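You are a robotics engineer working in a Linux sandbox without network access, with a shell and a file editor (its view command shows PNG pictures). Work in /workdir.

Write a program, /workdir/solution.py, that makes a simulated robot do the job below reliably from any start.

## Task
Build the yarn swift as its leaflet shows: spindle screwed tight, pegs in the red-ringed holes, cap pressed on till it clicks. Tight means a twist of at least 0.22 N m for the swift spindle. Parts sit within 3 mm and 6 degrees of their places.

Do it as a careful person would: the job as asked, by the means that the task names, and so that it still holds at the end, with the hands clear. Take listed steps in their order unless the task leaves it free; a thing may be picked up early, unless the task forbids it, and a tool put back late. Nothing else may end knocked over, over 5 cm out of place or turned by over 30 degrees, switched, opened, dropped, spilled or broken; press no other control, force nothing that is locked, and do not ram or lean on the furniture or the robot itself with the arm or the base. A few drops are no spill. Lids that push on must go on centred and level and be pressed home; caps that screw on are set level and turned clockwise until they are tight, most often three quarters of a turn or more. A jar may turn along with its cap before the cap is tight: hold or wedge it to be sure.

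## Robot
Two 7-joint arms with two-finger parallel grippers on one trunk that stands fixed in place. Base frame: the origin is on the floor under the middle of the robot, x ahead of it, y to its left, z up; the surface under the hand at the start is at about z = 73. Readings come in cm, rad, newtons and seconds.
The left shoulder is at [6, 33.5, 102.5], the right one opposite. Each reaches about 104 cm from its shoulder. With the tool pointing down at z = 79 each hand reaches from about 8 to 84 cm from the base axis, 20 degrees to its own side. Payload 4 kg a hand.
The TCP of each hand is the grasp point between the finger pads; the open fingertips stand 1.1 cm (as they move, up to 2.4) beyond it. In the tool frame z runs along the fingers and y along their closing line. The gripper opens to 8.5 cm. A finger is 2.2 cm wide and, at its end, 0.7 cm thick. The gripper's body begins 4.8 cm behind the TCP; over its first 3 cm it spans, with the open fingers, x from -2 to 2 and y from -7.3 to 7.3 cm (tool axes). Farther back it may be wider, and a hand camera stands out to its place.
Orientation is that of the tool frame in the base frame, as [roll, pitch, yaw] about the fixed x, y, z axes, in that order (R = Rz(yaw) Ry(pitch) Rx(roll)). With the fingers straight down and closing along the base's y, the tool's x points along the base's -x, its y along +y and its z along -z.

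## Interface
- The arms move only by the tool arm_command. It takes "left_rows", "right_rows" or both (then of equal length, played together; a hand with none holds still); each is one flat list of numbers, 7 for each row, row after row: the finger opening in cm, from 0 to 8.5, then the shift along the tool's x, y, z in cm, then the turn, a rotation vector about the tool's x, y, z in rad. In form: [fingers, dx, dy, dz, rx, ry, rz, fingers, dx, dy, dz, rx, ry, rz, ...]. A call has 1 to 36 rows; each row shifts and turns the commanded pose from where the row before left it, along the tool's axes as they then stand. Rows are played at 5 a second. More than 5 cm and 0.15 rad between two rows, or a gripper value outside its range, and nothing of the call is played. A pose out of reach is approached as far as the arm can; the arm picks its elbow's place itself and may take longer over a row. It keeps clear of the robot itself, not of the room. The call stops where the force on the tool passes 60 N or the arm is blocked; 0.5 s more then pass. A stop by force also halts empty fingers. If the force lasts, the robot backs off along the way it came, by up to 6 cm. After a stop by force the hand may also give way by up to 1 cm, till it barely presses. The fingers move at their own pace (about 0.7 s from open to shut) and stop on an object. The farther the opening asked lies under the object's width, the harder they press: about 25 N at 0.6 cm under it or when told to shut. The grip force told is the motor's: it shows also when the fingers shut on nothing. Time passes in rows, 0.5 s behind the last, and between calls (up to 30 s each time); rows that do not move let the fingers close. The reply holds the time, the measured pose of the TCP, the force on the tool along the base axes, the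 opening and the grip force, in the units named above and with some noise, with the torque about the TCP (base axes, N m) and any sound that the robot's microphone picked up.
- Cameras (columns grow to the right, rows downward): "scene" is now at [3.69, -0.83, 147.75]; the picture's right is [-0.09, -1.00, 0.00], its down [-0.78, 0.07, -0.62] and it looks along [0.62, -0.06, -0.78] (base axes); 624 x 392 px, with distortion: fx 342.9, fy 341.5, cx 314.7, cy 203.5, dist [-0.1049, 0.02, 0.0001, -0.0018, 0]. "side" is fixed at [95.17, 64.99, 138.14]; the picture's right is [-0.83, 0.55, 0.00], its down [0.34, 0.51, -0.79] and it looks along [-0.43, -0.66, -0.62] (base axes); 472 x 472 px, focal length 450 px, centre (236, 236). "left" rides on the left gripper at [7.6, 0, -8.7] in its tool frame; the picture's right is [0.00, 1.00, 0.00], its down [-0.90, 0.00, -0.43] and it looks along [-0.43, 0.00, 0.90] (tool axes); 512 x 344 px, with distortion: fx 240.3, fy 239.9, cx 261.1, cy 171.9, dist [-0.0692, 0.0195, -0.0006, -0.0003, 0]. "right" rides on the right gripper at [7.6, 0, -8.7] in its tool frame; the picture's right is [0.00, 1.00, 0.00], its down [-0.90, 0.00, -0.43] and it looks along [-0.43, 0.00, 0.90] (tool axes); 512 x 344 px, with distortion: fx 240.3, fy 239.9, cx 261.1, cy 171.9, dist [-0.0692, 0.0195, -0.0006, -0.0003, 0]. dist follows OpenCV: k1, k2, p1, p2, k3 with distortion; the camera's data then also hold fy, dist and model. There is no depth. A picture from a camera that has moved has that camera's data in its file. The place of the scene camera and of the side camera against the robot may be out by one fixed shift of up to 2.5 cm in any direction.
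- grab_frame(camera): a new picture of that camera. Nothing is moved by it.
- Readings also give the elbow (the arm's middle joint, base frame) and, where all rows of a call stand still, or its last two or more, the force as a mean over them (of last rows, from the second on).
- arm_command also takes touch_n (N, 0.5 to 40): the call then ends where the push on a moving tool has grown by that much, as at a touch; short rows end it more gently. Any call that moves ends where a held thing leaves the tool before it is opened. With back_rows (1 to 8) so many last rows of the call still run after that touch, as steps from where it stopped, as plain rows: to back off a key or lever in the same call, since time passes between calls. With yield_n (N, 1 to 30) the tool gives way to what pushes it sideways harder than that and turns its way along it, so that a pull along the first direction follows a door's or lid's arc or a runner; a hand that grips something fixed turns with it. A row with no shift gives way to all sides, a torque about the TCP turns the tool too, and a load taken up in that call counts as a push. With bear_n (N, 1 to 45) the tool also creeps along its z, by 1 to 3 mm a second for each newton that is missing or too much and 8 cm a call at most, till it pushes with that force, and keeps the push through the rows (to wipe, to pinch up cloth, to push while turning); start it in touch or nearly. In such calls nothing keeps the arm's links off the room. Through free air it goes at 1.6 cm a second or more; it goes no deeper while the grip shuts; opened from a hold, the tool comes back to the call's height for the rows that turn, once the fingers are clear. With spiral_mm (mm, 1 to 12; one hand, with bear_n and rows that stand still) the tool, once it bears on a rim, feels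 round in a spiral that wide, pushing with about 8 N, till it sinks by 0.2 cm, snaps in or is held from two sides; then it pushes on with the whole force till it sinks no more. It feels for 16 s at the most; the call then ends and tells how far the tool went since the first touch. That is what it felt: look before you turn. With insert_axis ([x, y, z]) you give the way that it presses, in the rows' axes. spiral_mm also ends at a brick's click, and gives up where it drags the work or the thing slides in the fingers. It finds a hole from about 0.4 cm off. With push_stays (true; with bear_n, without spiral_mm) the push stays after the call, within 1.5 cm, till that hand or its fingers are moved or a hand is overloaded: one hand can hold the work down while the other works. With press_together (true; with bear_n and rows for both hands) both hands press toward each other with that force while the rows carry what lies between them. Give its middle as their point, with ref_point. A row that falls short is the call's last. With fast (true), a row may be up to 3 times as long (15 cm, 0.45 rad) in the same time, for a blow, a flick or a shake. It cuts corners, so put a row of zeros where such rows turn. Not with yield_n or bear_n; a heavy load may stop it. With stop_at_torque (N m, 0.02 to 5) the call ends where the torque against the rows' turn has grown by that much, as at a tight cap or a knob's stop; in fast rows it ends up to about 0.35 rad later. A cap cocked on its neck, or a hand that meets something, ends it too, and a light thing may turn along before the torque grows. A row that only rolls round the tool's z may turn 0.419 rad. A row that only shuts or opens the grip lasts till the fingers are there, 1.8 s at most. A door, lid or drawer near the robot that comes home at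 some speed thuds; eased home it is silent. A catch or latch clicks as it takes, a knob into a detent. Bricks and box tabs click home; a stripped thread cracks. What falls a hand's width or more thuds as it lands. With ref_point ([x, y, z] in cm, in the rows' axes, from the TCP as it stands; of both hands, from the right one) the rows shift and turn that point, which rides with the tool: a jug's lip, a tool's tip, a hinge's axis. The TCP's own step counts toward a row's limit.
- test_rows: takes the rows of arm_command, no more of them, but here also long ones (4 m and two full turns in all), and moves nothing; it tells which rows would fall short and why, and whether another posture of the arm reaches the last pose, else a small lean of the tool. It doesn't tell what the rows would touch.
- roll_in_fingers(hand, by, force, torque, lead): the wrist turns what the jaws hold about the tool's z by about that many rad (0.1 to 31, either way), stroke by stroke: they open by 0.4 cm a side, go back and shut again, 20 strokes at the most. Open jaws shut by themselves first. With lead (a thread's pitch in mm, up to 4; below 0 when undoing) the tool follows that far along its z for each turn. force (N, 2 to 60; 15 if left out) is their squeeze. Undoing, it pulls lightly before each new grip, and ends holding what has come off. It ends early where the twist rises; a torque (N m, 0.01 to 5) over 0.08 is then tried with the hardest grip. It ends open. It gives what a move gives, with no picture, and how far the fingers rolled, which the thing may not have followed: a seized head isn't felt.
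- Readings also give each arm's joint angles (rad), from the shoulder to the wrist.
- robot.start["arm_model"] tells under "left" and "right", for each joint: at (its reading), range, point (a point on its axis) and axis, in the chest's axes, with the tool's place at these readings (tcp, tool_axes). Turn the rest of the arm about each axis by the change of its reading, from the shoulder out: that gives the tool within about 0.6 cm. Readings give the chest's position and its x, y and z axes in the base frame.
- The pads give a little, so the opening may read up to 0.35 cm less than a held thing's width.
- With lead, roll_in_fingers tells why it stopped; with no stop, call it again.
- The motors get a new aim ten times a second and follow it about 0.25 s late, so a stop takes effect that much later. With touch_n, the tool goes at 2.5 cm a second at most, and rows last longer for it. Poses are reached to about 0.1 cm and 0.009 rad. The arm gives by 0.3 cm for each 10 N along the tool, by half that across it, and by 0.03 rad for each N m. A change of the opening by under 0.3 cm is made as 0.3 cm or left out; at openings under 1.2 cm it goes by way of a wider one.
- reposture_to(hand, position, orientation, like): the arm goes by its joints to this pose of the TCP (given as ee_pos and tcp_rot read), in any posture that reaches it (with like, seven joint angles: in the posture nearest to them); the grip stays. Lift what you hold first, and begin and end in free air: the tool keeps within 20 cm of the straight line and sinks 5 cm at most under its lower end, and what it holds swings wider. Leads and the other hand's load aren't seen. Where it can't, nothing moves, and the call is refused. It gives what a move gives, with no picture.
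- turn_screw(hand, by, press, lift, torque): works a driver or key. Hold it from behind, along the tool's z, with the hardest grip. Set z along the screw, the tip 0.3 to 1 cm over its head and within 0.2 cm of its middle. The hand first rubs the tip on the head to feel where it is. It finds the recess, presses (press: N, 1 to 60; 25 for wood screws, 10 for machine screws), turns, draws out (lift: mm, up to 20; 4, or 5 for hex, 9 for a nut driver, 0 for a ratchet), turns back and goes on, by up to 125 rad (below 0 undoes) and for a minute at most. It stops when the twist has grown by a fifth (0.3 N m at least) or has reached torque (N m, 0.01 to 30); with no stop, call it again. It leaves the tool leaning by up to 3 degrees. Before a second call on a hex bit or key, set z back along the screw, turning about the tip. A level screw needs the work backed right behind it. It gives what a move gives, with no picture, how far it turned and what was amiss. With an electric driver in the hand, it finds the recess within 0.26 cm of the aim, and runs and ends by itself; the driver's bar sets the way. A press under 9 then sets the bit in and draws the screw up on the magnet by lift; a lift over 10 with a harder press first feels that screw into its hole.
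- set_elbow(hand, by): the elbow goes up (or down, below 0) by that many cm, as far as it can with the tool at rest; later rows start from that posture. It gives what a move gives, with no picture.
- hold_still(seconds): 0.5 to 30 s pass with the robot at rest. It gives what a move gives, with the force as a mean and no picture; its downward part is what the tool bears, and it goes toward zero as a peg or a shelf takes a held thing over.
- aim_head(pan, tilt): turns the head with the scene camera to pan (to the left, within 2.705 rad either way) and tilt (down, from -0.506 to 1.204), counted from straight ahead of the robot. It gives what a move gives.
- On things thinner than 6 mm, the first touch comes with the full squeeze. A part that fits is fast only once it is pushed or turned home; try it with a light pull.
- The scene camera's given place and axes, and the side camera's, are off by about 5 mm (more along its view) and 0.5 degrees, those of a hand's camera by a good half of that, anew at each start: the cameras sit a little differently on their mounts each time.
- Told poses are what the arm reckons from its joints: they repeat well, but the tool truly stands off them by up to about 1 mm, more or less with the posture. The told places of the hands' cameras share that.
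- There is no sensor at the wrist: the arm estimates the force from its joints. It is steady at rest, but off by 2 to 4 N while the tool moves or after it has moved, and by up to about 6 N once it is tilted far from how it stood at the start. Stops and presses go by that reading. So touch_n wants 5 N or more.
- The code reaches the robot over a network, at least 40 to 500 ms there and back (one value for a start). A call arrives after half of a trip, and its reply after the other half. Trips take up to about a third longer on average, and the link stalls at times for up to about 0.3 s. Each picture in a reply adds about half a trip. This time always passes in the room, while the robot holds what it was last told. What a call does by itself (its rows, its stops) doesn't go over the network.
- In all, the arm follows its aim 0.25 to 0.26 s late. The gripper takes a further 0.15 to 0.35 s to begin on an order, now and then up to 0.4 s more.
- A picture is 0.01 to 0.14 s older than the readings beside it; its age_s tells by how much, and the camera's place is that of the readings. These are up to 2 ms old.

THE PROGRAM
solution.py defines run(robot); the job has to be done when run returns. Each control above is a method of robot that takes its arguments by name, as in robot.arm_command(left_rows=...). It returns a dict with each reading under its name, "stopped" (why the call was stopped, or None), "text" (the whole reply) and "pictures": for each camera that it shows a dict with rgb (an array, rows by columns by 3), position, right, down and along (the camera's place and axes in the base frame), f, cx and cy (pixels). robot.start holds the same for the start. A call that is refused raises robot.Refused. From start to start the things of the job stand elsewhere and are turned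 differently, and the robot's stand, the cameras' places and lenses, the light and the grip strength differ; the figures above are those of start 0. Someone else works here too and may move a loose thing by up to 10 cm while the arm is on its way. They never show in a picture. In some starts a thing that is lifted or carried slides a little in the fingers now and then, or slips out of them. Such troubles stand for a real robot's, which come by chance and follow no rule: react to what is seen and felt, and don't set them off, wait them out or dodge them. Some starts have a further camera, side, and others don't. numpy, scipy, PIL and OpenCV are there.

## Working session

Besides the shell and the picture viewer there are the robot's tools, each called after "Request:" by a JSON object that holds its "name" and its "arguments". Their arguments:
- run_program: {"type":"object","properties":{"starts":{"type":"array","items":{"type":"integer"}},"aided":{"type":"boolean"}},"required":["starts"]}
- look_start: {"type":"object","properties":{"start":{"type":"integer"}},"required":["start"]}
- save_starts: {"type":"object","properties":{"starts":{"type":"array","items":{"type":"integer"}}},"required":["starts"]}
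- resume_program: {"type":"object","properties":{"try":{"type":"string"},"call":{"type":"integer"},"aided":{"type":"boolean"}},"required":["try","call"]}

Start 0 reads:
time: 0.0
left_ee_pos: [51.92, 16.2, 99.95]
left_tcp_rot: [-3.14, 0.002, -3.137]
left_wrist_force: [0.0, 0.0, 0.0]
left_moment: [0.0, 0.0, 0.0]
left_width: 8.51
left_grasp_force: 0.0
left_joint angles: [0.049, 0.513, -0.489, 1.393, 0.241, 1.293, 2.587]
left_elbow: [26.41, 32.59, 139.31]
right_ee_pos: [44.02, -31.88, 104.68]
right_tcp_rot: [3.141, 0.0, -3.142]
right_wrist_force: [0.0, 0.0, 0.0]
right_moment: [0.0, 0.0, 0.0]
right_width: 8.51
right_grasp_force: 0.1
right_joint angles: [-0.888, 0.663, -1.599, 1.625, 0.663, 1.545, 2.403]
right_elbow: [21.11, -53.41, 136.0]
chest position: [0.0, -0.0, 102.47]
chest axes: [[1.0, 0.0004, 0.0], [-0.0004, 1.0, 0.0], [0.0, 0.0, 1.0]]
head pan, tilt: [-0.089, 0.901]
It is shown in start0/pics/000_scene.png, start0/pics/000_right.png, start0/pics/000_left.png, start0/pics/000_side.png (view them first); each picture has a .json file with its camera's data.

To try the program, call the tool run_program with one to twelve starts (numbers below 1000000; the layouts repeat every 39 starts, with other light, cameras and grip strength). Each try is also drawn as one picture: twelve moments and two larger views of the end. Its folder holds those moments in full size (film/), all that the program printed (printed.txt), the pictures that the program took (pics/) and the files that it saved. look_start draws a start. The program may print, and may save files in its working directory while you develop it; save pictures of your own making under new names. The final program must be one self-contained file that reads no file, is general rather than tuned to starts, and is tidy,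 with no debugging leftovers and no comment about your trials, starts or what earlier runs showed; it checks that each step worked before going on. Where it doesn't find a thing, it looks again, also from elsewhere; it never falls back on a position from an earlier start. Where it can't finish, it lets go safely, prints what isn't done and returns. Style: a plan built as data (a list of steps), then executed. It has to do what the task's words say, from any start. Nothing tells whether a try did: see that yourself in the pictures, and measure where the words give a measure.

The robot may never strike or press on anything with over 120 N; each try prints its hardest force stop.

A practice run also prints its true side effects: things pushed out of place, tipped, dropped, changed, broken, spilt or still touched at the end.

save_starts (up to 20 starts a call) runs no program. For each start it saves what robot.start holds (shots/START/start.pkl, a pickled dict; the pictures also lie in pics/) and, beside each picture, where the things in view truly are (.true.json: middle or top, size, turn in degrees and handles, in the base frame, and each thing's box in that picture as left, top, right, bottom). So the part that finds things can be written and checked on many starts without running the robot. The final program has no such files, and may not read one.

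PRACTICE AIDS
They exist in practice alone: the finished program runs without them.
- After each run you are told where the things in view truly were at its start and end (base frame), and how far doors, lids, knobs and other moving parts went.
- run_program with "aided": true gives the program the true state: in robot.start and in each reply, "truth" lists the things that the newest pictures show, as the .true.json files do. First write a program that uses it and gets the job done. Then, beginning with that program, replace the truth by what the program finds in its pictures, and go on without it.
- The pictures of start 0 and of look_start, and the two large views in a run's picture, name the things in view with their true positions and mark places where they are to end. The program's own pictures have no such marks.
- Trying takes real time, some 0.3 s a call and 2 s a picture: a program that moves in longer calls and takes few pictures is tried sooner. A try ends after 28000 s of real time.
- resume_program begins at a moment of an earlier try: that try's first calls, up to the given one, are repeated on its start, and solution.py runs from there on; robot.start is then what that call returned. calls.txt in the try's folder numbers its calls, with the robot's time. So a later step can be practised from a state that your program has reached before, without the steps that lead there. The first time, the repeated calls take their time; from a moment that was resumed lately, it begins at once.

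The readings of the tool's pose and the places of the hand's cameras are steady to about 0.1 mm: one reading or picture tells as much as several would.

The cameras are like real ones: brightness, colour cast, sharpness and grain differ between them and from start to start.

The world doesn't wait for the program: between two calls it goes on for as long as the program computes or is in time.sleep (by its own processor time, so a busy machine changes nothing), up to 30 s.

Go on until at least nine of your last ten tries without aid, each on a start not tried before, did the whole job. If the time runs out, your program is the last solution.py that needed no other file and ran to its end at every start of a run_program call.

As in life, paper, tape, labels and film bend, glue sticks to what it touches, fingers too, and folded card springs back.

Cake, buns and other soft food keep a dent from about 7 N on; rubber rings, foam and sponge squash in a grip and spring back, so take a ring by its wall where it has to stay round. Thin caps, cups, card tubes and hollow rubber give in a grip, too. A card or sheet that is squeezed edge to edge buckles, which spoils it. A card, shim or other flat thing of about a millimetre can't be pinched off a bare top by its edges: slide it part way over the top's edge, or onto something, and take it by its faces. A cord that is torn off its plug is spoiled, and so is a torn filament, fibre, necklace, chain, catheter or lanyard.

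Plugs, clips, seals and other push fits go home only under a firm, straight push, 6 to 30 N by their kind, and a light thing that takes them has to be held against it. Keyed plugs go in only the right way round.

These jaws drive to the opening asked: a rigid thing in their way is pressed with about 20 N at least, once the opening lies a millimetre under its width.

```bash
cd /workdir; ls -laR . | head -50; cat start0/pics/*.json; nproc; free -g; python3 -V; python3 -c "import cv2, scipy, numpy; print(cv2.__version__, scipy.__version__, numpy.__version__)"
```

```text
.:
total 16
drwxr-xr-x  4 agent agent 4096 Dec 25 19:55 .
drwxr-xr-x 22 root  root  4096 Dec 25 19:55 ..
drwxr-xr-x  2 agent agent 4096 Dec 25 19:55 pics
drwxr-xr-x  3 agent agent 4096 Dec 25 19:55 start0

./pics:
total 8
drwxr-xr-x 2 agent agent 4096 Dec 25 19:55 .
drwxr-xr-x 4 agent agent 4096 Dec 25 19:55 ..

./start0:
total 12
drwxr-xr-x 3 agent agent 4096 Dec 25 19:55 .
drwxr-xr-x 4 agent agent 4096 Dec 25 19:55 ..
drwxr-xr-x 2 agent agent 4096 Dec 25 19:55 pics

./start0/pics:
total 1188
drwxr-xr-x 2 agent agent   4096 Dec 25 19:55 .
drwxr-xr-x 3 agent agent   4096 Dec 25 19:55 ..
-rw-r--r-- 1 agent agent    273 Jan  1  1970 000_left.json
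-rw-r--r-- 1 agent agent 204452 Jan  1  1970 000_left.png
-rw-r--r-- 1 agent agent    273 Jan  1  1970 000_right.json
-rw-r--r-- 1 agent agent 252672 Jan  1  1970 000_right.png
-rw-r--r-- 1 agent agent    271 Jan  1  1970 000_scene.json
-rw-r--r-- 1 agent agent 393397 Jan  1  1970 000_scene.png
-rw-r--r-- 1 agent agent    192 Jan  1  1970 000_side.json
-rw-r--r-- 1 agent agent 332901 Jan  1  1970 000_side.png
{"position": [44.29, 16.21, 108.58], "right": [-0.0058, 1.0, -0.002], "down": [0.9016, 0.0061, 0.4325], "along": [0.4325, 0.0008, -0.9016], "f": 240.3, "cx": 261.1, "cy": 171.9, "fy": 239.9, "dist": [-0.0692, 0.0195, -0.0006, -0.0003, 0], "model": "radial", "age_s": 0.048}{"position": [36.44, -31.87, 113.33], "right": [-0.0011, 1.0, -0.001], "down": [0.902, 0.0014, 0.4316], "along": [0.4316, -0.0004, -0.902], "f": 240.3, "cx": 261.1, "cy": 171.9, "fy": 239.9, "dist": [-0.0692, 0.0195, -0.0006, -0.0003, 0], "model": "radial", "age_s": 0.048}{"position": [3.69, -0.83, 147.75], "right": [-0.0885, -0.9961, 0.0], "down": [-0.7805, 0.0693, -0.6213], "along": [0.6189, -0.055, -0.7836], "f": 342.9, "cx": 314.7, "cy": 203.5, "fy": 341.5, "dist": [-0.1049, 0.02, 0.0001, -0.0018, 0], "model": "radial", "age_s": 0.03}{"position": [95.17, 64.99, 138.14], "right": [-0.834, 0.5517, 0.0], "down": [0.34, 0.514, -0.7875], "along": [-0.4345, -0.6568, -0.6163], "f": 450.4, "cx": 236.0, "cy": 236.0, "age_s": 0.106}2
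               total        used        free      shared  buff/cache   available
Mem:               3           0           3           0           0           3
Swap:              0           0           0
Python 3.13.15
4.12.0 1.16.1 2.3.5
```

View /workdir/start0/pics/000_scene.png

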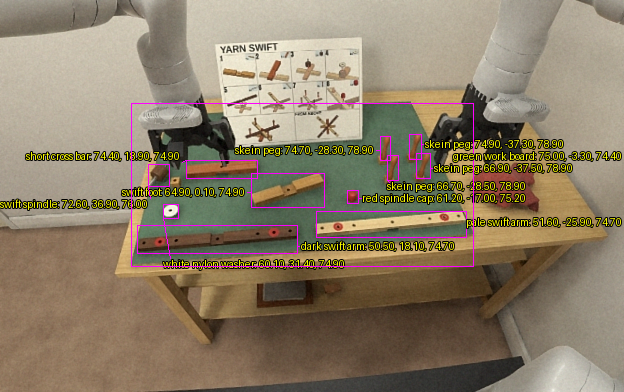

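View /workdir/start0/pics/000_right.png

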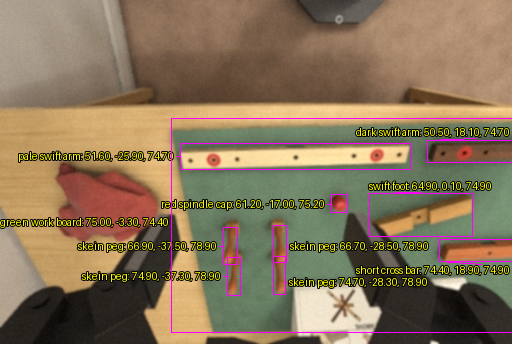

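View /workdir/start0/pics/000_left.png

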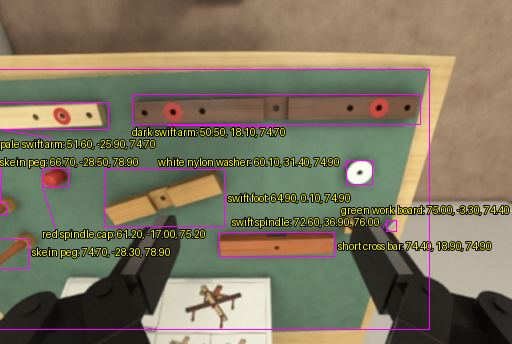

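View /workdir/start0/pics/000_side.png

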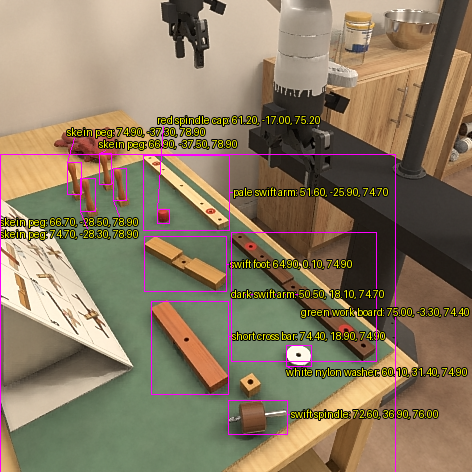

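Request:
{"name": "save_starts", "arguments": {"starts": [0,1,2,3,4,5,6,7,8,9,10,11,12,13,14,15,16,17,18,19]}}

```text
shots/0: start.pkl, pics/000_scene.true.json, pics/000_right.true.json, pics/000_left.true.json, pics/000_side.true.json
shots/1: start.pkl, pics/000_scene.true.json, pics/000_right.true.json, pics/000_left.true.json, pics/000_side.true.json
shots/2: start.pkl, pics/000_scene.true.json, pics/000_right.true.json, pics/000_left.true.json, pics/000_side.true.json
shots/3: start.pkl, pics/000_scene.true.json, pics/000_right.true.json, pics/000_left.true.json, pics/000_side.true.json
shots/4: start.pkl, pics/000_scene.true.json, pics/000_right.true.json, pics/000_left.true.json, pics/000_side.true.json
shots/5: start.pkl, pics/000_scene.true.json, pics/000_right.true.json, pics/000_left.true.json, pics/000_side.true.json
shots/6: start.pkl, pics/000_scene.true.json, pics/000_right.true.json, pics/000_left.true.json, pics/000_side.true.json
shots/7: start.pkl, pics/000_scene.true.json, pics/000_right.true.json, pics/000_left.true.json, pics/000_side.true.json
shots/8: start.pkl, pics/000_scene.true.json, pics/000_right.true.json, pics/000_left.true.json, pics/000_side.true.json
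shots/9: start.pkl, pics/000_scene.true.json, pics/000_right.true.json, pics/000_left.true.json, pics/000_side.true.json
shots/10: start.pkl, pics/000_scene.true.json, pics/000_right.true.json, pics/000_left.true.json, pics/000_side.true.json
shots/11: start.pkl, pics/000_scene.true.json, pics/000_right.true.json, pics/000_left.true.json, pics/000_side.true.json
shots/12: start.pkl, pics/000_scene.true.json, pics/000_right.true.json, pics/000_left.true.json, pics/000_side.true.json
shots/13: start.pkl, pics/000_scene.true.json, pics/000_right.true.json, pics/000_left.true.json, pics/000_side.true.json
shots/14: start.pkl, pics/000_scene.true.json, pics/000_right.true.json, pics/000_left.true.json, pics/000_side.true.json
shots/15: start.pkl, pics/000_scene.true.json, pics/000_right.true.json, pics/000_left.true.json, pics/000_side.true.json
shots/16: start.pkl, pics/000_scene.true.json, pics/000_right.true.json, pics/000_left.true.json, pics/000_side.true.json
shots/17: start.pkl, pics/000_scene.true.json, pics/000_right.true.json, pics/000_left.true.json, pics/000_side.true.json
shots/18: start.pkl, pics/000_scene.true.json, pics/000_right.true.json, pics/000_left.true.json, pics/000_side.true.json
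shots/19: start.pkl, pics/000_scene.true.json, pics/000_right.true.json, pics/000_left.true.json, pics/000_side.true.json
```

```bash
cd /workdir; ls shots shots/0 shots/0/*; cat shots/0/pics/*scene*.true.json
```

```text
shots/0/start.pkl

shots:
0
1
10
11
12
13
14
15
16
17
18
19
2
3
4
5
6
7
8
9

shots/0:
pics
start.pkl

shots/0/pics:
000_left.json
000_left.png
000_left.true.json
000_right.json
000_right.png
000_right.true.json
000_scene.json
000_scene.png
000_scene.true.json
000_side.json
000_side.png
000_side.true.json
{"time_s": 0.0, "things": [{"name": "swift foot", "centre": [64.9, 0.1, 74.9], "size": [20.0, 3.4, 2.0], "yaw": -71.0, "tilt": 0, "foot_top_z": [73.9, 75.9], "box": [251, 173, 324, 207]}, {"name": "short cross bar", "centre": [74.4, 18.9, 74.9], "size": [20.0, 3.4, 2.0], "yaw": 92.0, "tilt": 0, "foot_top_z": [73.9, 75.9], "box": [186, 160, 257, 178]}, {"name": "white nylon washer", "centre": [60.1, 31.4, 74.9], "size": [4.0, 3.8, 0.4], "yaw": -89.0, "tilt": 0, "foot_top_z": [74.7, 75.1], "box": [163, 204, 178, 218]}, {"name": "dark swift arm", "centre": [50.5, 18.1, 74.7], "size": [39.0, 3.0, 1.6], "yaw": -89.0, "tilt": 0, "foot_top_z": [73.9, 75.5], "box": [137, 225, 297, 253]}, {"name": "pale swift arm", "centre": [51.6, -25.9, 74.7], "size": [39.0, 3.0, 1.6], "yaw": -89.0, "tilt": 0, "foot_top_z": [73.9, 75.5], "box": [316, 211, 466, 237]}, {"name": "skein peg", "centre": [66.7, -28.5, 78.9], "size": [1.8, 1.8, 9.6], "yaw": -89.0, "tilt": 0, "foot_top_z": [74.1, 83.7], "box": [387, 155, 398, 180]}, {"name": "skein peg", "centre": [66.9, -37.5, 78.9], "size": [1.8, 1.8, 9.6], "yaw": -89.0, "tilt": 0, "foot_top_z": [74.1, 83.7], "box": [416, 153, 430, 178]}, {"name": "skein peg", "centre": [74.7, -28.3, 78.9], "size": [1.8, 1.8, 9.6], "yaw": -89.0, "tilt":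 0, "foot_top_z": [74.1, 83.7], "box": [380, 136, 390, 160]}, {"name": "skein peg", "centre": [74.9, -37.3, 78.9], "size": [1.8, 1.8, 9.6], "yaw": -89.0, "tilt": 0, "foot_top_z": [74.1, 83.7], "box": [409, 134, 421, 159]}, {"name": "swift spindle", "centre": [72.6, 36.9, 76.0], "size": [4.2, 4.2, 8.6], "yaw": 174.0, "tilt": 90, "foot_top_z": [73.9, 78.1], "box": [148, 164, 169, 186]}, {"name": "red spindle cap", "centre": [61.2, -17.0, 75.2], "size": [2.6, 2.6, 2.6], "yaw": -147.0, "tilt": 0, "foot_top_z": [73.9, 76.5], "box": [347, 190, 358, 203]}, {"name": "green work board", "centre": [75.0, -3.3, 74.4], "size": [86.0, 58.0, 2.9], "yaw": -89.0, "tilt": 0, "foot_top_z": [73.0, 75.9], "box": [131, 103, 473, 266]}]}
```

Request:
{"name": "save_starts", "arguments": {"starts": [20,21,22,23,24,25,26,27,28,29,30,31,32,33,34,35,36,37,38]}}

```text
shots/20: start.pkl, pics/000_scene.true.json, pics/000_right.true.json, pics/000_left.true.json, pics/000_side.true.json
shots/21: start.pkl, pics/000_scene.true.json, pics/000_right.true.json, pics/000_left.true.json, pics/000_side.true.json
shots/22: start.pkl, pics/000_scene.true.json, pics/000_right.true.json, pics/000_left.true.json, pics/000_side.true.json
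shots/23: start.pkl, pics/000_scene.true.json, pics/000_right.true.json, pics/000_left.true.json, pics/000_side.true.json
shots/24: start.pkl, pics/000_scene.true.json, pics/000_right.true.json, pics/000_left.true.json, pics/000_side.true.json
shots/25: start.pkl, pics/000_scene.true.json, pics/000_right.true.json, pics/000_left.true.json, pics/000_side.true.json
shots/26: start.pkl, pics/000_scene.true.json, pics/000_right.true.json, pics/000_left.true.json, pics/000_side.true.json
shots/27: start.pkl, pics/000_scene.true.json, pics/000_right.true.json, pics/000_left.true.json, pics/000_side.true.json
shots/28: start.pkl, pics/000_scene.true.json, pics/000_right.true.json, pics/000_left.true.json, pics/000_side.true.json
shots/29: start.pkl, pics/000_scene.true.json, pics/000_right.true.json, pics/000_left.true.json, pics/000_side.true.json
shots/30: start.pkl, pics/000_scene.true.json, pics/000_right.true.json, pics/000_left.true.json, pics/000_side.true.json
shots/31: start.pkl, pics/000_scene.true.json, pics/000_right.true.json, pics/000_left.true.json, pics/000_side.true.json
shots/32: start.pkl, pics/000_scene.true.json, pics/000_right.true.json, pics/000_left.true.json, pics/000_side.true.json
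shots/33: start.pkl, pics/000_scene.true.json, pics/000_right.true.json, pics/000_left.true.json, pics/000_side.true.json
shots/34: start.pkl, pics/000_scene.true.json, pics/000_right.true.json, pics/000_left.true.json, pics/000_side.true.json
shots/35: start.pkl, pics/000_scene.true.json, pics/000_right.true.json, pics/000_left.true.json, pics/000_side.true.json
shots/36: start.pkl, pics/000_scene.true.json, pics/000_right.true.json, pics/000_left.true.json, pics/000_side.true.json
shots/37: start.pkl, pics/000_scene.true.json, pics/000_right.true.json, pics/000_left.true.json, pics/000_side.true.json
shots/38: start.pkl, pics/000_scene.true.json, pics/000_right.true.json, pics/000_left.true.json, pics/000_side.true.json
```

```bash
cd /workdir; cat > /tmp/a.py <<'E'
import pickle, json, glob
s=pickle.load(open('shots/0/start.pkl','rb'))
for k,v in s.items():
    if k=='pictures':
        for c,p in v.items(): print(c,{a:(b if a!='rgb' else b.shape) for a,b in p.items()})
    else: print(k,repr(v))
for n in range(39):
    T={}
    fs=sorted(glob.glob(f'shots/{n}/pics/*.true.json'))
    for f in fs:
        for t in json.load(open(f))['things']:
            T[(t['name'],tuple(t['centre']))]=t
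    print('---',n,len(fs))
    for k in sorted(T):
        t=T[k]; print('  ',t['name'],t['centre'],t['size'],t['yaw'],t['tilt'],t['foot_top_z'], {a:b for a,b in t.items() if a not in('name','centre','size','yaw','tilt','foot_top_z','box')} or '')
E
python3 /tmp/a.py | head -330
```

```text
stopped None
text 'time: 0.0\nleft_ee_pos: [51.92, 16.2, 99.95]\nleft_tcp_rot: [-3.14, 0.002, -3.137]\nleft_wrist_force: [0.0, 0.0, 0.0]\nleft_moment: [0.0, 0.0, 0.0]\nleft_width: 8.51\nleft_grasp_force: 0.0\nleft_joint angles: [0.049, 0.513, -0.489, 1.393, 0.241, 1.293, 2.587]\nleft_elbow: [26.41, 32.59, 139.31]\nright_ee_pos: [44.02, -31.88, 104.68]\nright_tcp_rot: [3.141, 0.0, -3.142]\nright_wrist_force: [0.0, 0.0, 0.0]\nright_moment: [0.0, 0.0, 0.0]\nright_width: 8.51\nright_grasp_force: 0.1\nright_joint angles: [-0.888, 0.663, -1.599, 1.625, 0.663, 1.545, 2.403]\nright_elbow: [21.11, -53.41, 136.0]\nchest position: [0.0, -0.0, 102.47]\nchest axes: [[1.0, 0.0004, 0.0], [-0.0004, 1.0, 0.0], [0.0, 0.0, 1.0]]\nhead pan, tilt: [-0.089, 0.901]'
time 0.0
left_ee_pos [51.92, 16.2, 99.95]
left_tcp_rot [-3.14, 0.002, -3.137]
left_wrist_force [0.0, 0.0, 0.0]
left_moment [0.0, 0.0, 0.0]
left_width 8.51
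left_grasp_force 0.0
left_joint angles [0.049, 0.513, -0.489, 1.393, 0.241, 1.293, 2.587]
left_elbow [26.41, 32.59, 139.31]
right_ee_pos [44.02, -31.88, 104.68]
right_tcp_rot [3.141, 0.0, -3.142]
right_wrist_force [0.0, 0.0, 0.0]
right_moment [0.0, 0.0, 0.0]
right_width 8.51
right_grasp_force 0.1
right_joint angles [-0.888, 0.663, -1.599, 1.625, 0.663, 1.545, 2.403]
right_elbow [21.11, -53.41, 136.0]
chest position [0.0, -0.0, 102.47]
chest axes [[1.0, 0.0004, 0.0], [-0.0004, 1.0, 0.0], [0.0, 0.0, 1.0]]
head pan, tilt [-0.089, 0.901]
scene {'position': array([  3.69,  -0.83, 147.75]), 'right': array([-0.0885, -0.9961,  0.    ]), 'down': array([-0.7805,  0.0693, -0.6213]), 'along': array([ 0.6189, -0.055 , -0.7836]), 'f': 342.9, 'cx': 314.7, 'cy': 203.5, 'fy': 341.5, 'dist': array([-1.049e-01,  2.000e-02,  1.000e-04, -1.800e-03,  0.000e+00]), 'model': 'radial', 'age_s': 0.03, 'rgb': (392, 624, 3)}
right {'position': array([ 36.44, -31.87, 113.33]), 'right': array([-0.0011,  1.    , -0.001 ]), 'down': array([0.902 , 0.0014, 0.4316]), 'along': array([ 4.316e-01, -4.000e-04, -9.020e-01]), 'f': 240.3, 'cx': 261.1, 'cy': 171.9, 'fy': 239.9, 'dist': array([-0.0692,  0.0195, -0.0006, -0.0003,  0.    ]), 'model': 'radial', 'age_s': 0.048, 'rgb': (344, 512, 3)}
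left {'position': array([ 44.29,  16.21, 108.58]), 'right': array([-0.0058,  1.    , -0.002 ]), 'down': array([0.9016, 0.0061, 0.4325]), 'along': array([ 4.325e-01,  8.000e-04, -9.016e-01]), 'f': 240.3, 'cx': 261.1, 'cy': 171.9, 'fy': 239.9, 'dist': array([-0.0692,  0.0195, -0.0006, -0.0003,  0.    ]), 'model': 'radial', 'age_s': 0.048, 'rgb': (344, 512, 3)}
side {'position': array([ 95.17,  64.99, 138.14]), 'right': array([-0.834 ,  0.5517,  0.    ]), 'down': array([ 0.34  ,  0.514 , -0.7875]), 'along': array([-0.4345, -0.6568, -0.6163]), 'f': 450.4, 'cx': 236.0, 'cy': 236.0, 'age_s': 0.106, 'rgb': (472, 472, 3)}
arm_model {'left': {'at': [0.04974, 0.51243, -0.48799, 1.39242, 0.2412, 1.29364, 2.5871], 'range': [[-3.05433, 3.05433], [-2.19911, 2.19911], [-3.05433, 3.05433], [0.03491, 2.53073], [-3.05433, 3.05433], [-2.04204, 2.04204], [-3.05433, 3.05433]], 'point': [[6.0, 33.0, -12.84], [6.03, 33.54, 0.0], [16.36, 33.66, 18.34], [26.37, 32.6, 36.82], [43.19, 21.57, 31.3], [51.87, 16.23, 28.43], [51.89, 16.19, 11.68]], 'axis': [[0.0, 0.0, -1.0], [0.0497, 0.9988, 0.0], [0.4897, -0.0244, 0.8716], [0.452, 0.8619, -0.2299], [0.8206, -0.5029, -0.2716], [0.5225, 0.8526, 0.0], [0.0017, -0.001, -1.0]], 'slides': [False, False, False, False, False, False, False], 'tcp': [51.92, 16.18, -2.52], 'tool_axes': [[-1.0, -0.0047, -0.0017], [-0.0047, 1.0, -0.001], [0.0017, -0.001, -1.0]]}, 'right': {'at': [-0.88855, 0.6627, -1.59942, 1.62508, 0.6634, 1.54514, 2.40332], 'range': [[-3.05433, 3.05433], [-2.19911, 2.19911], [-3.05433, 3.05433], [0.03491, 2.53073], [-3.05433, 3.05433], [-2.04204, 2.04204], [-3.05433, 3.05433]], 'point': [[6.0, -33.0, -12.84], [5.58, -33.34, 0.0], [13.25, -43.79, 16.58], [21.08, -53.46, 33.56], [36.16, -39.05, 33.43], [43.98, -31.91, 33.16], [43.98, -31.9, 16.42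]], 'axis': [[0.0, 0.0, 1.0], [0.7761, 0.6306, 0.0], [-0.388, 0.4776, -0.7883], [-0.5191, 0.5935, 0.615], [-0.7394, -0.6728, 0.0251], [-0.673, 0.7396, -0.0007], [-0.0008, 0.0001, 1.0]], 'slides': [False, False, False, False, False, False, False], 'tcp': [44.0, -31.91, 2.21], 'tool_axes': [[-1.0, 0.0, -0.0008], [0.0, 1.0, -0.0001], [0.0008, -0.0001, -1.0]]}}
--- 0 4
   dark swift arm [50.5, 18.1, 74.7] [39.0, 3.0, 1.6] -89.0 0 [73.9, 75.5] 
   green work board [75.0, -3.3, 74.4] [86.0, 58.0, 2.9] -89.0 0 [73.0, 75.9] 
   pale swift arm [51.6, -25.9, 74.7] [39.0, 3.0, 1.6] -89.0 0 [73.9, 75.5] 
   red spindle cap [61.2, -17.0, 75.2] [2.6, 2.6, 2.6] -147.0 0 [73.9, 76.5] 
   short cross bar [74.4, 18.9, 74.9] [20.0, 3.4, 2.0] 92.0 0 [73.9, 75.9] 
   skein peg [66.7, -28.5, 78.9] [1.8, 1.8, 9.6] -89.0 0 [74.1, 83.7] 
   skein peg [66.9, -37.5, 78.9] [1.8, 1.8, 9.6] -89.0 0 [74.1, 83.7] 
   skein peg [74.7, -28.3, 78.9] [1.8, 1.8, 9.6] -89.0 0 [74.1, 83.7] 
   skein peg [74.9, -37.3, 78.9] [1.8, 1.8, 9.6] -89.0 0 [74.1, 83.7] 
   swift foot [64.9, 0.1, 74.9] [20.0, 3.4, 2.0] -71.0 0 [73.9, 75.9] 
   swift spindle [72.6, 36.9, 76.0] [4.2, 4.2, 8.6] 174.0 90 [73.9, 78.1] 
   white nylon washer [60.1, 31.4, 74.9] [4.0, 3.8, 0.4] -89.0 0 [74.7, 75.1] 
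--- 1 4
   dark swift arm [40.8, 18.6, 74.7] [39.0, 3.0, 1.6] -88.0 0 [73.9, 75.5] 
   green work board [65.4, -2.8, 74.4] [86.0, 58.0, 2.9] -88.0 0 [73.0, 75.9] 
   pale swift arm [42.0, -25.4, 74.7] [39.0, 3.0, 1.6] -88.0 0 [73.9, 75.5] Traceback (most recent call last):
  File "/tmp/a.py", line 15, in <module>
    t=T[k]; print('  ',t['name'],t['centre'],t['size'],t['yaw'],t['tilt'],t['foot_top_z'], {a:b for a,b in t.items() if a not in('name','centre','size','yaw','tilt','foot_top_z','box')} or '')
                                             ~^^^^^^^^
KeyError: 'size'
```

```bash
cd /workdir; cat > /tmp/a.py <<'E'
import pickle, json, glob, numpy as np
for n in range(39):
    T={}
    s=pickle.load(open(f'shots/{n}/start.pkl','rb'))
    fs=sorted(glob.glob(f'shots/{n}/pics/*.true.json'))
    for f in fs:
        for t in json.load(open(f))['things']:
            T[(t['name'],tuple(t.get('centre',t.get('top',[0]))))]=t
    b=[t for t in T.values() if t['name']=='green work board'][0]
    a=np.radians(b['yaw']+90); R=np.array([[np.cos(a),np.sin(a)],[-np.sin(a),np.cos(a)]])
    out=[]
    for k in sorted(T):
        t=T[k]
        if t is b: continue
        if 'size' not in t: out.append(str(t)); continue
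        p=R@(np.array(t['centre'][:2])-b['centre'][:2])
        out.append(f"{t['name'].split()[0 if 'arm' in t['name'] else -1][:4]}({p[0]:.0f},{p[1]:.0f},{(t['yaw']-b['yaw']+180)%360-180:.0f}{',t%d'%t['tilt'] if t['tilt'] else ''})")
    print(n,b['centre'],b['yaw'],b['size'],' '.join(out))
E
python3 /tmp/a.py
```

```text
0 [75.0, -3.3, 74.4] -89.0 [86.0, 58.0, 2.9] dark(-24,22,0) pale(-24,-22,0) cap(-14,-13,-58) bar(-0,22,-179) peg(-9,-25,0) peg(-9,-34,0) peg(-1,-25,0) peg(-1,-34,0) foot(-10,4,18) spin(-2,40,-97,t90) wash(-14,35,0)
1 [65.4, -2.8, 74.4] -88.0 [86.0, 58.0, 2.9] dark(-24,22,0) pale(-24,-22,0) {'name': 'red jumper', 'centre': [52.5, -62.4, 75.3], 'corners': [[42.8, -68.6, 73.8], [56.3, -74.1, 74.5], [57.6, -55.6, 73.8], [51.2, -51.9, 74.7]], 'top_z': 80.0, 'own_corners': [[49.4, -56.2, 73.3], [61.4, -71.1, 73.3], [52.9, -69.6, 76.5], [49.7, -60.5, 73.1]], 'lies_open': 0.18, 'neck': [58.8, -62.4, 73.4], 'box': [44, 125, 113, 167]} cap(4,-10,-16) bar(-7,25,90) peg(-9,-25,0) peg(-9,-34,0) peg(-1,-25,0) peg(-1,-34,0) foot(-7,12,161) spin(-7,36,-126,t86) wash(-14,35,0) leaf(19,-0,0)
2 [71.0, 8.2, 74.4] -91.0 [86.0, 58.0, 2.9] dark(-24,22,0) pale(-24,-22,0) {'name': 'red jumper', 'centre': [57.5, -52.4, 75.3], 'corners': [[47.8, -58.6, 73.8], [61.3, -64.1, 74.5], [62.6, -45.6, 73.8], [56.2, -41.9, 74.7]], 'top_z': 80.0, 'own_corners': [[54.4, -46.2, 73.3], [66.4, -61.1, 73.3], [57.9, -59.6, 76.5], [54.7, -50.5, 73.1]], 'lies_open': 0.18, 'neck': [63.8, -52.4, 73.4], 'box': [41, 437, 119, 472]} cap(1,-39,28) bar(-4,20,-141) peg(-9,-34,0) peg(-9,-25,0) peg(-1,-34,0) peg(-1,-25,0) foot(-4,-4,167) spin(-2,42,106,t90) wash(-14,35,0) leaf(19,0,0)
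3 [74.4, -3.4, 74.4] -90.0 [86.0, 58.0, 2.9] dark(-24,22,0) pale(-20,-28,14) {'name': 'red jumper', 'centre': [62.5, -62.4, 75.3], 'corners': [[52.8, -68.6, 73.8], [66.3, -74.1, 74.5], [67.6, -55.6, 73.8], [61.2, -51.9, 74.7]], 'top_z': 80.0, 'own_corners': [[59.4, -56.2, 73.3], [71.4, -71.1, 73.3], [62.9, -69.6, 76.5], [59.7, -60.5, 73.1]], 'lies_open': 0.18, 'neck': [68.8, -62.4, 73.4], 'box': [57, 118, 125, 156]} cap(-6,-42,110) bar(4,23,166) peg(-9,-34,0) peg(-9,-25,0) peg(-1,-34,0) peg(-1,-25,0) foot(-10,11,-4) spin(-12,42,63,t90) wash(-14,35,0)
4 [51.8, 0.2, 74.4] -93.0 [86.0, 58.0, 2.9] dark(-24,22,0) pale(-24,-22,0) {'name': 'red jumper', 'centre': [37.5, -57.4, 75.3], 'corners': [[27.8, -63.6, 73.8], [41.3, -69.1, 74.5], [42.6, -50.6, 73.8], [36.2, -46.9, 74.7]], 'top_z': 80.0, 'own_corners': [[34.4, -51.2, 73.3], [46.4, -66.1, 73.3], [37.9, -64.6, 76.5], [34.7, -55.5, 73.1]], 'lies_open': 0.18, 'neck': [43.8, -57.4, 73.4], 'box': [81, 101, 127, 137]} cap(6,-40,-7) bar(-10,25,119) peg(-9,-34,0) peg(-9,-25,0) peg(-1,-34,0) peg(-1,-25,0) foot(-11,6,-27) spin(4,32,42,t90) wash(-14,35,0) leaf(19,0,0)
5 [72.3, 2.8, 74.4] -90.0 [86.0, 58.0, 2.9] dark(-24,22,0) pale(-22,-24,-5) cap(4,-31,143) bar(-17,22,8) peg(-9,-34,0) peg(-9,-25,0) peg(-1,-34,0) peg(-1,-25,0) foot(-6,5,76) spin(-2,31,31,t87) wash(-14,35,0) leaf(19,0,0)Traceback (most recent call last):
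  File "/tmp/a.py", line 9, in <module>
    b=[t for t in T.values() if t['name']=='green work board'][0]
      ~~~~~~~~~~~~~~~~~~~~~~~~~~~~~~~~~~~~~~~~~~~~~~~~~~~~~~~~^^^
IndexError: list index out of range
```

```bash
cd /workdir; cat > /tmp/m.py <<'E'
import pickle, cv2, numpy as np
for part in range(2):
    ims=[]
    for n in range(part*12,part*12+12):
        s=pickle.load(open(f'shots/{n}/start.pkl','rb'))
        im=s['pictures']['scene']['rgb'][:,:,::-1].copy()
        cv2.putText(im,str(n),(5,20),0,0.7,(0,0,255),2)
        ims.append(im)
    cv2.imwrite(f'/tmp/m{part}.png',np.vstack([np.hstack(ims[i*3:i*3+3]) for i in range(4)]))
s=pickle.load(open(f'shots/0/start.pkl','rb'))
im=s['pictures']['scene']['rgb'][:,:,::-1]
cv2.imwrite('/tmp/l.png',cv2.resize(im[25:150,200:380],None,fx=7,fy=7,interpolation=cv2.INTER_CUBIC))
E
python3 /tmp/m.py
```

```text
(no output)
```

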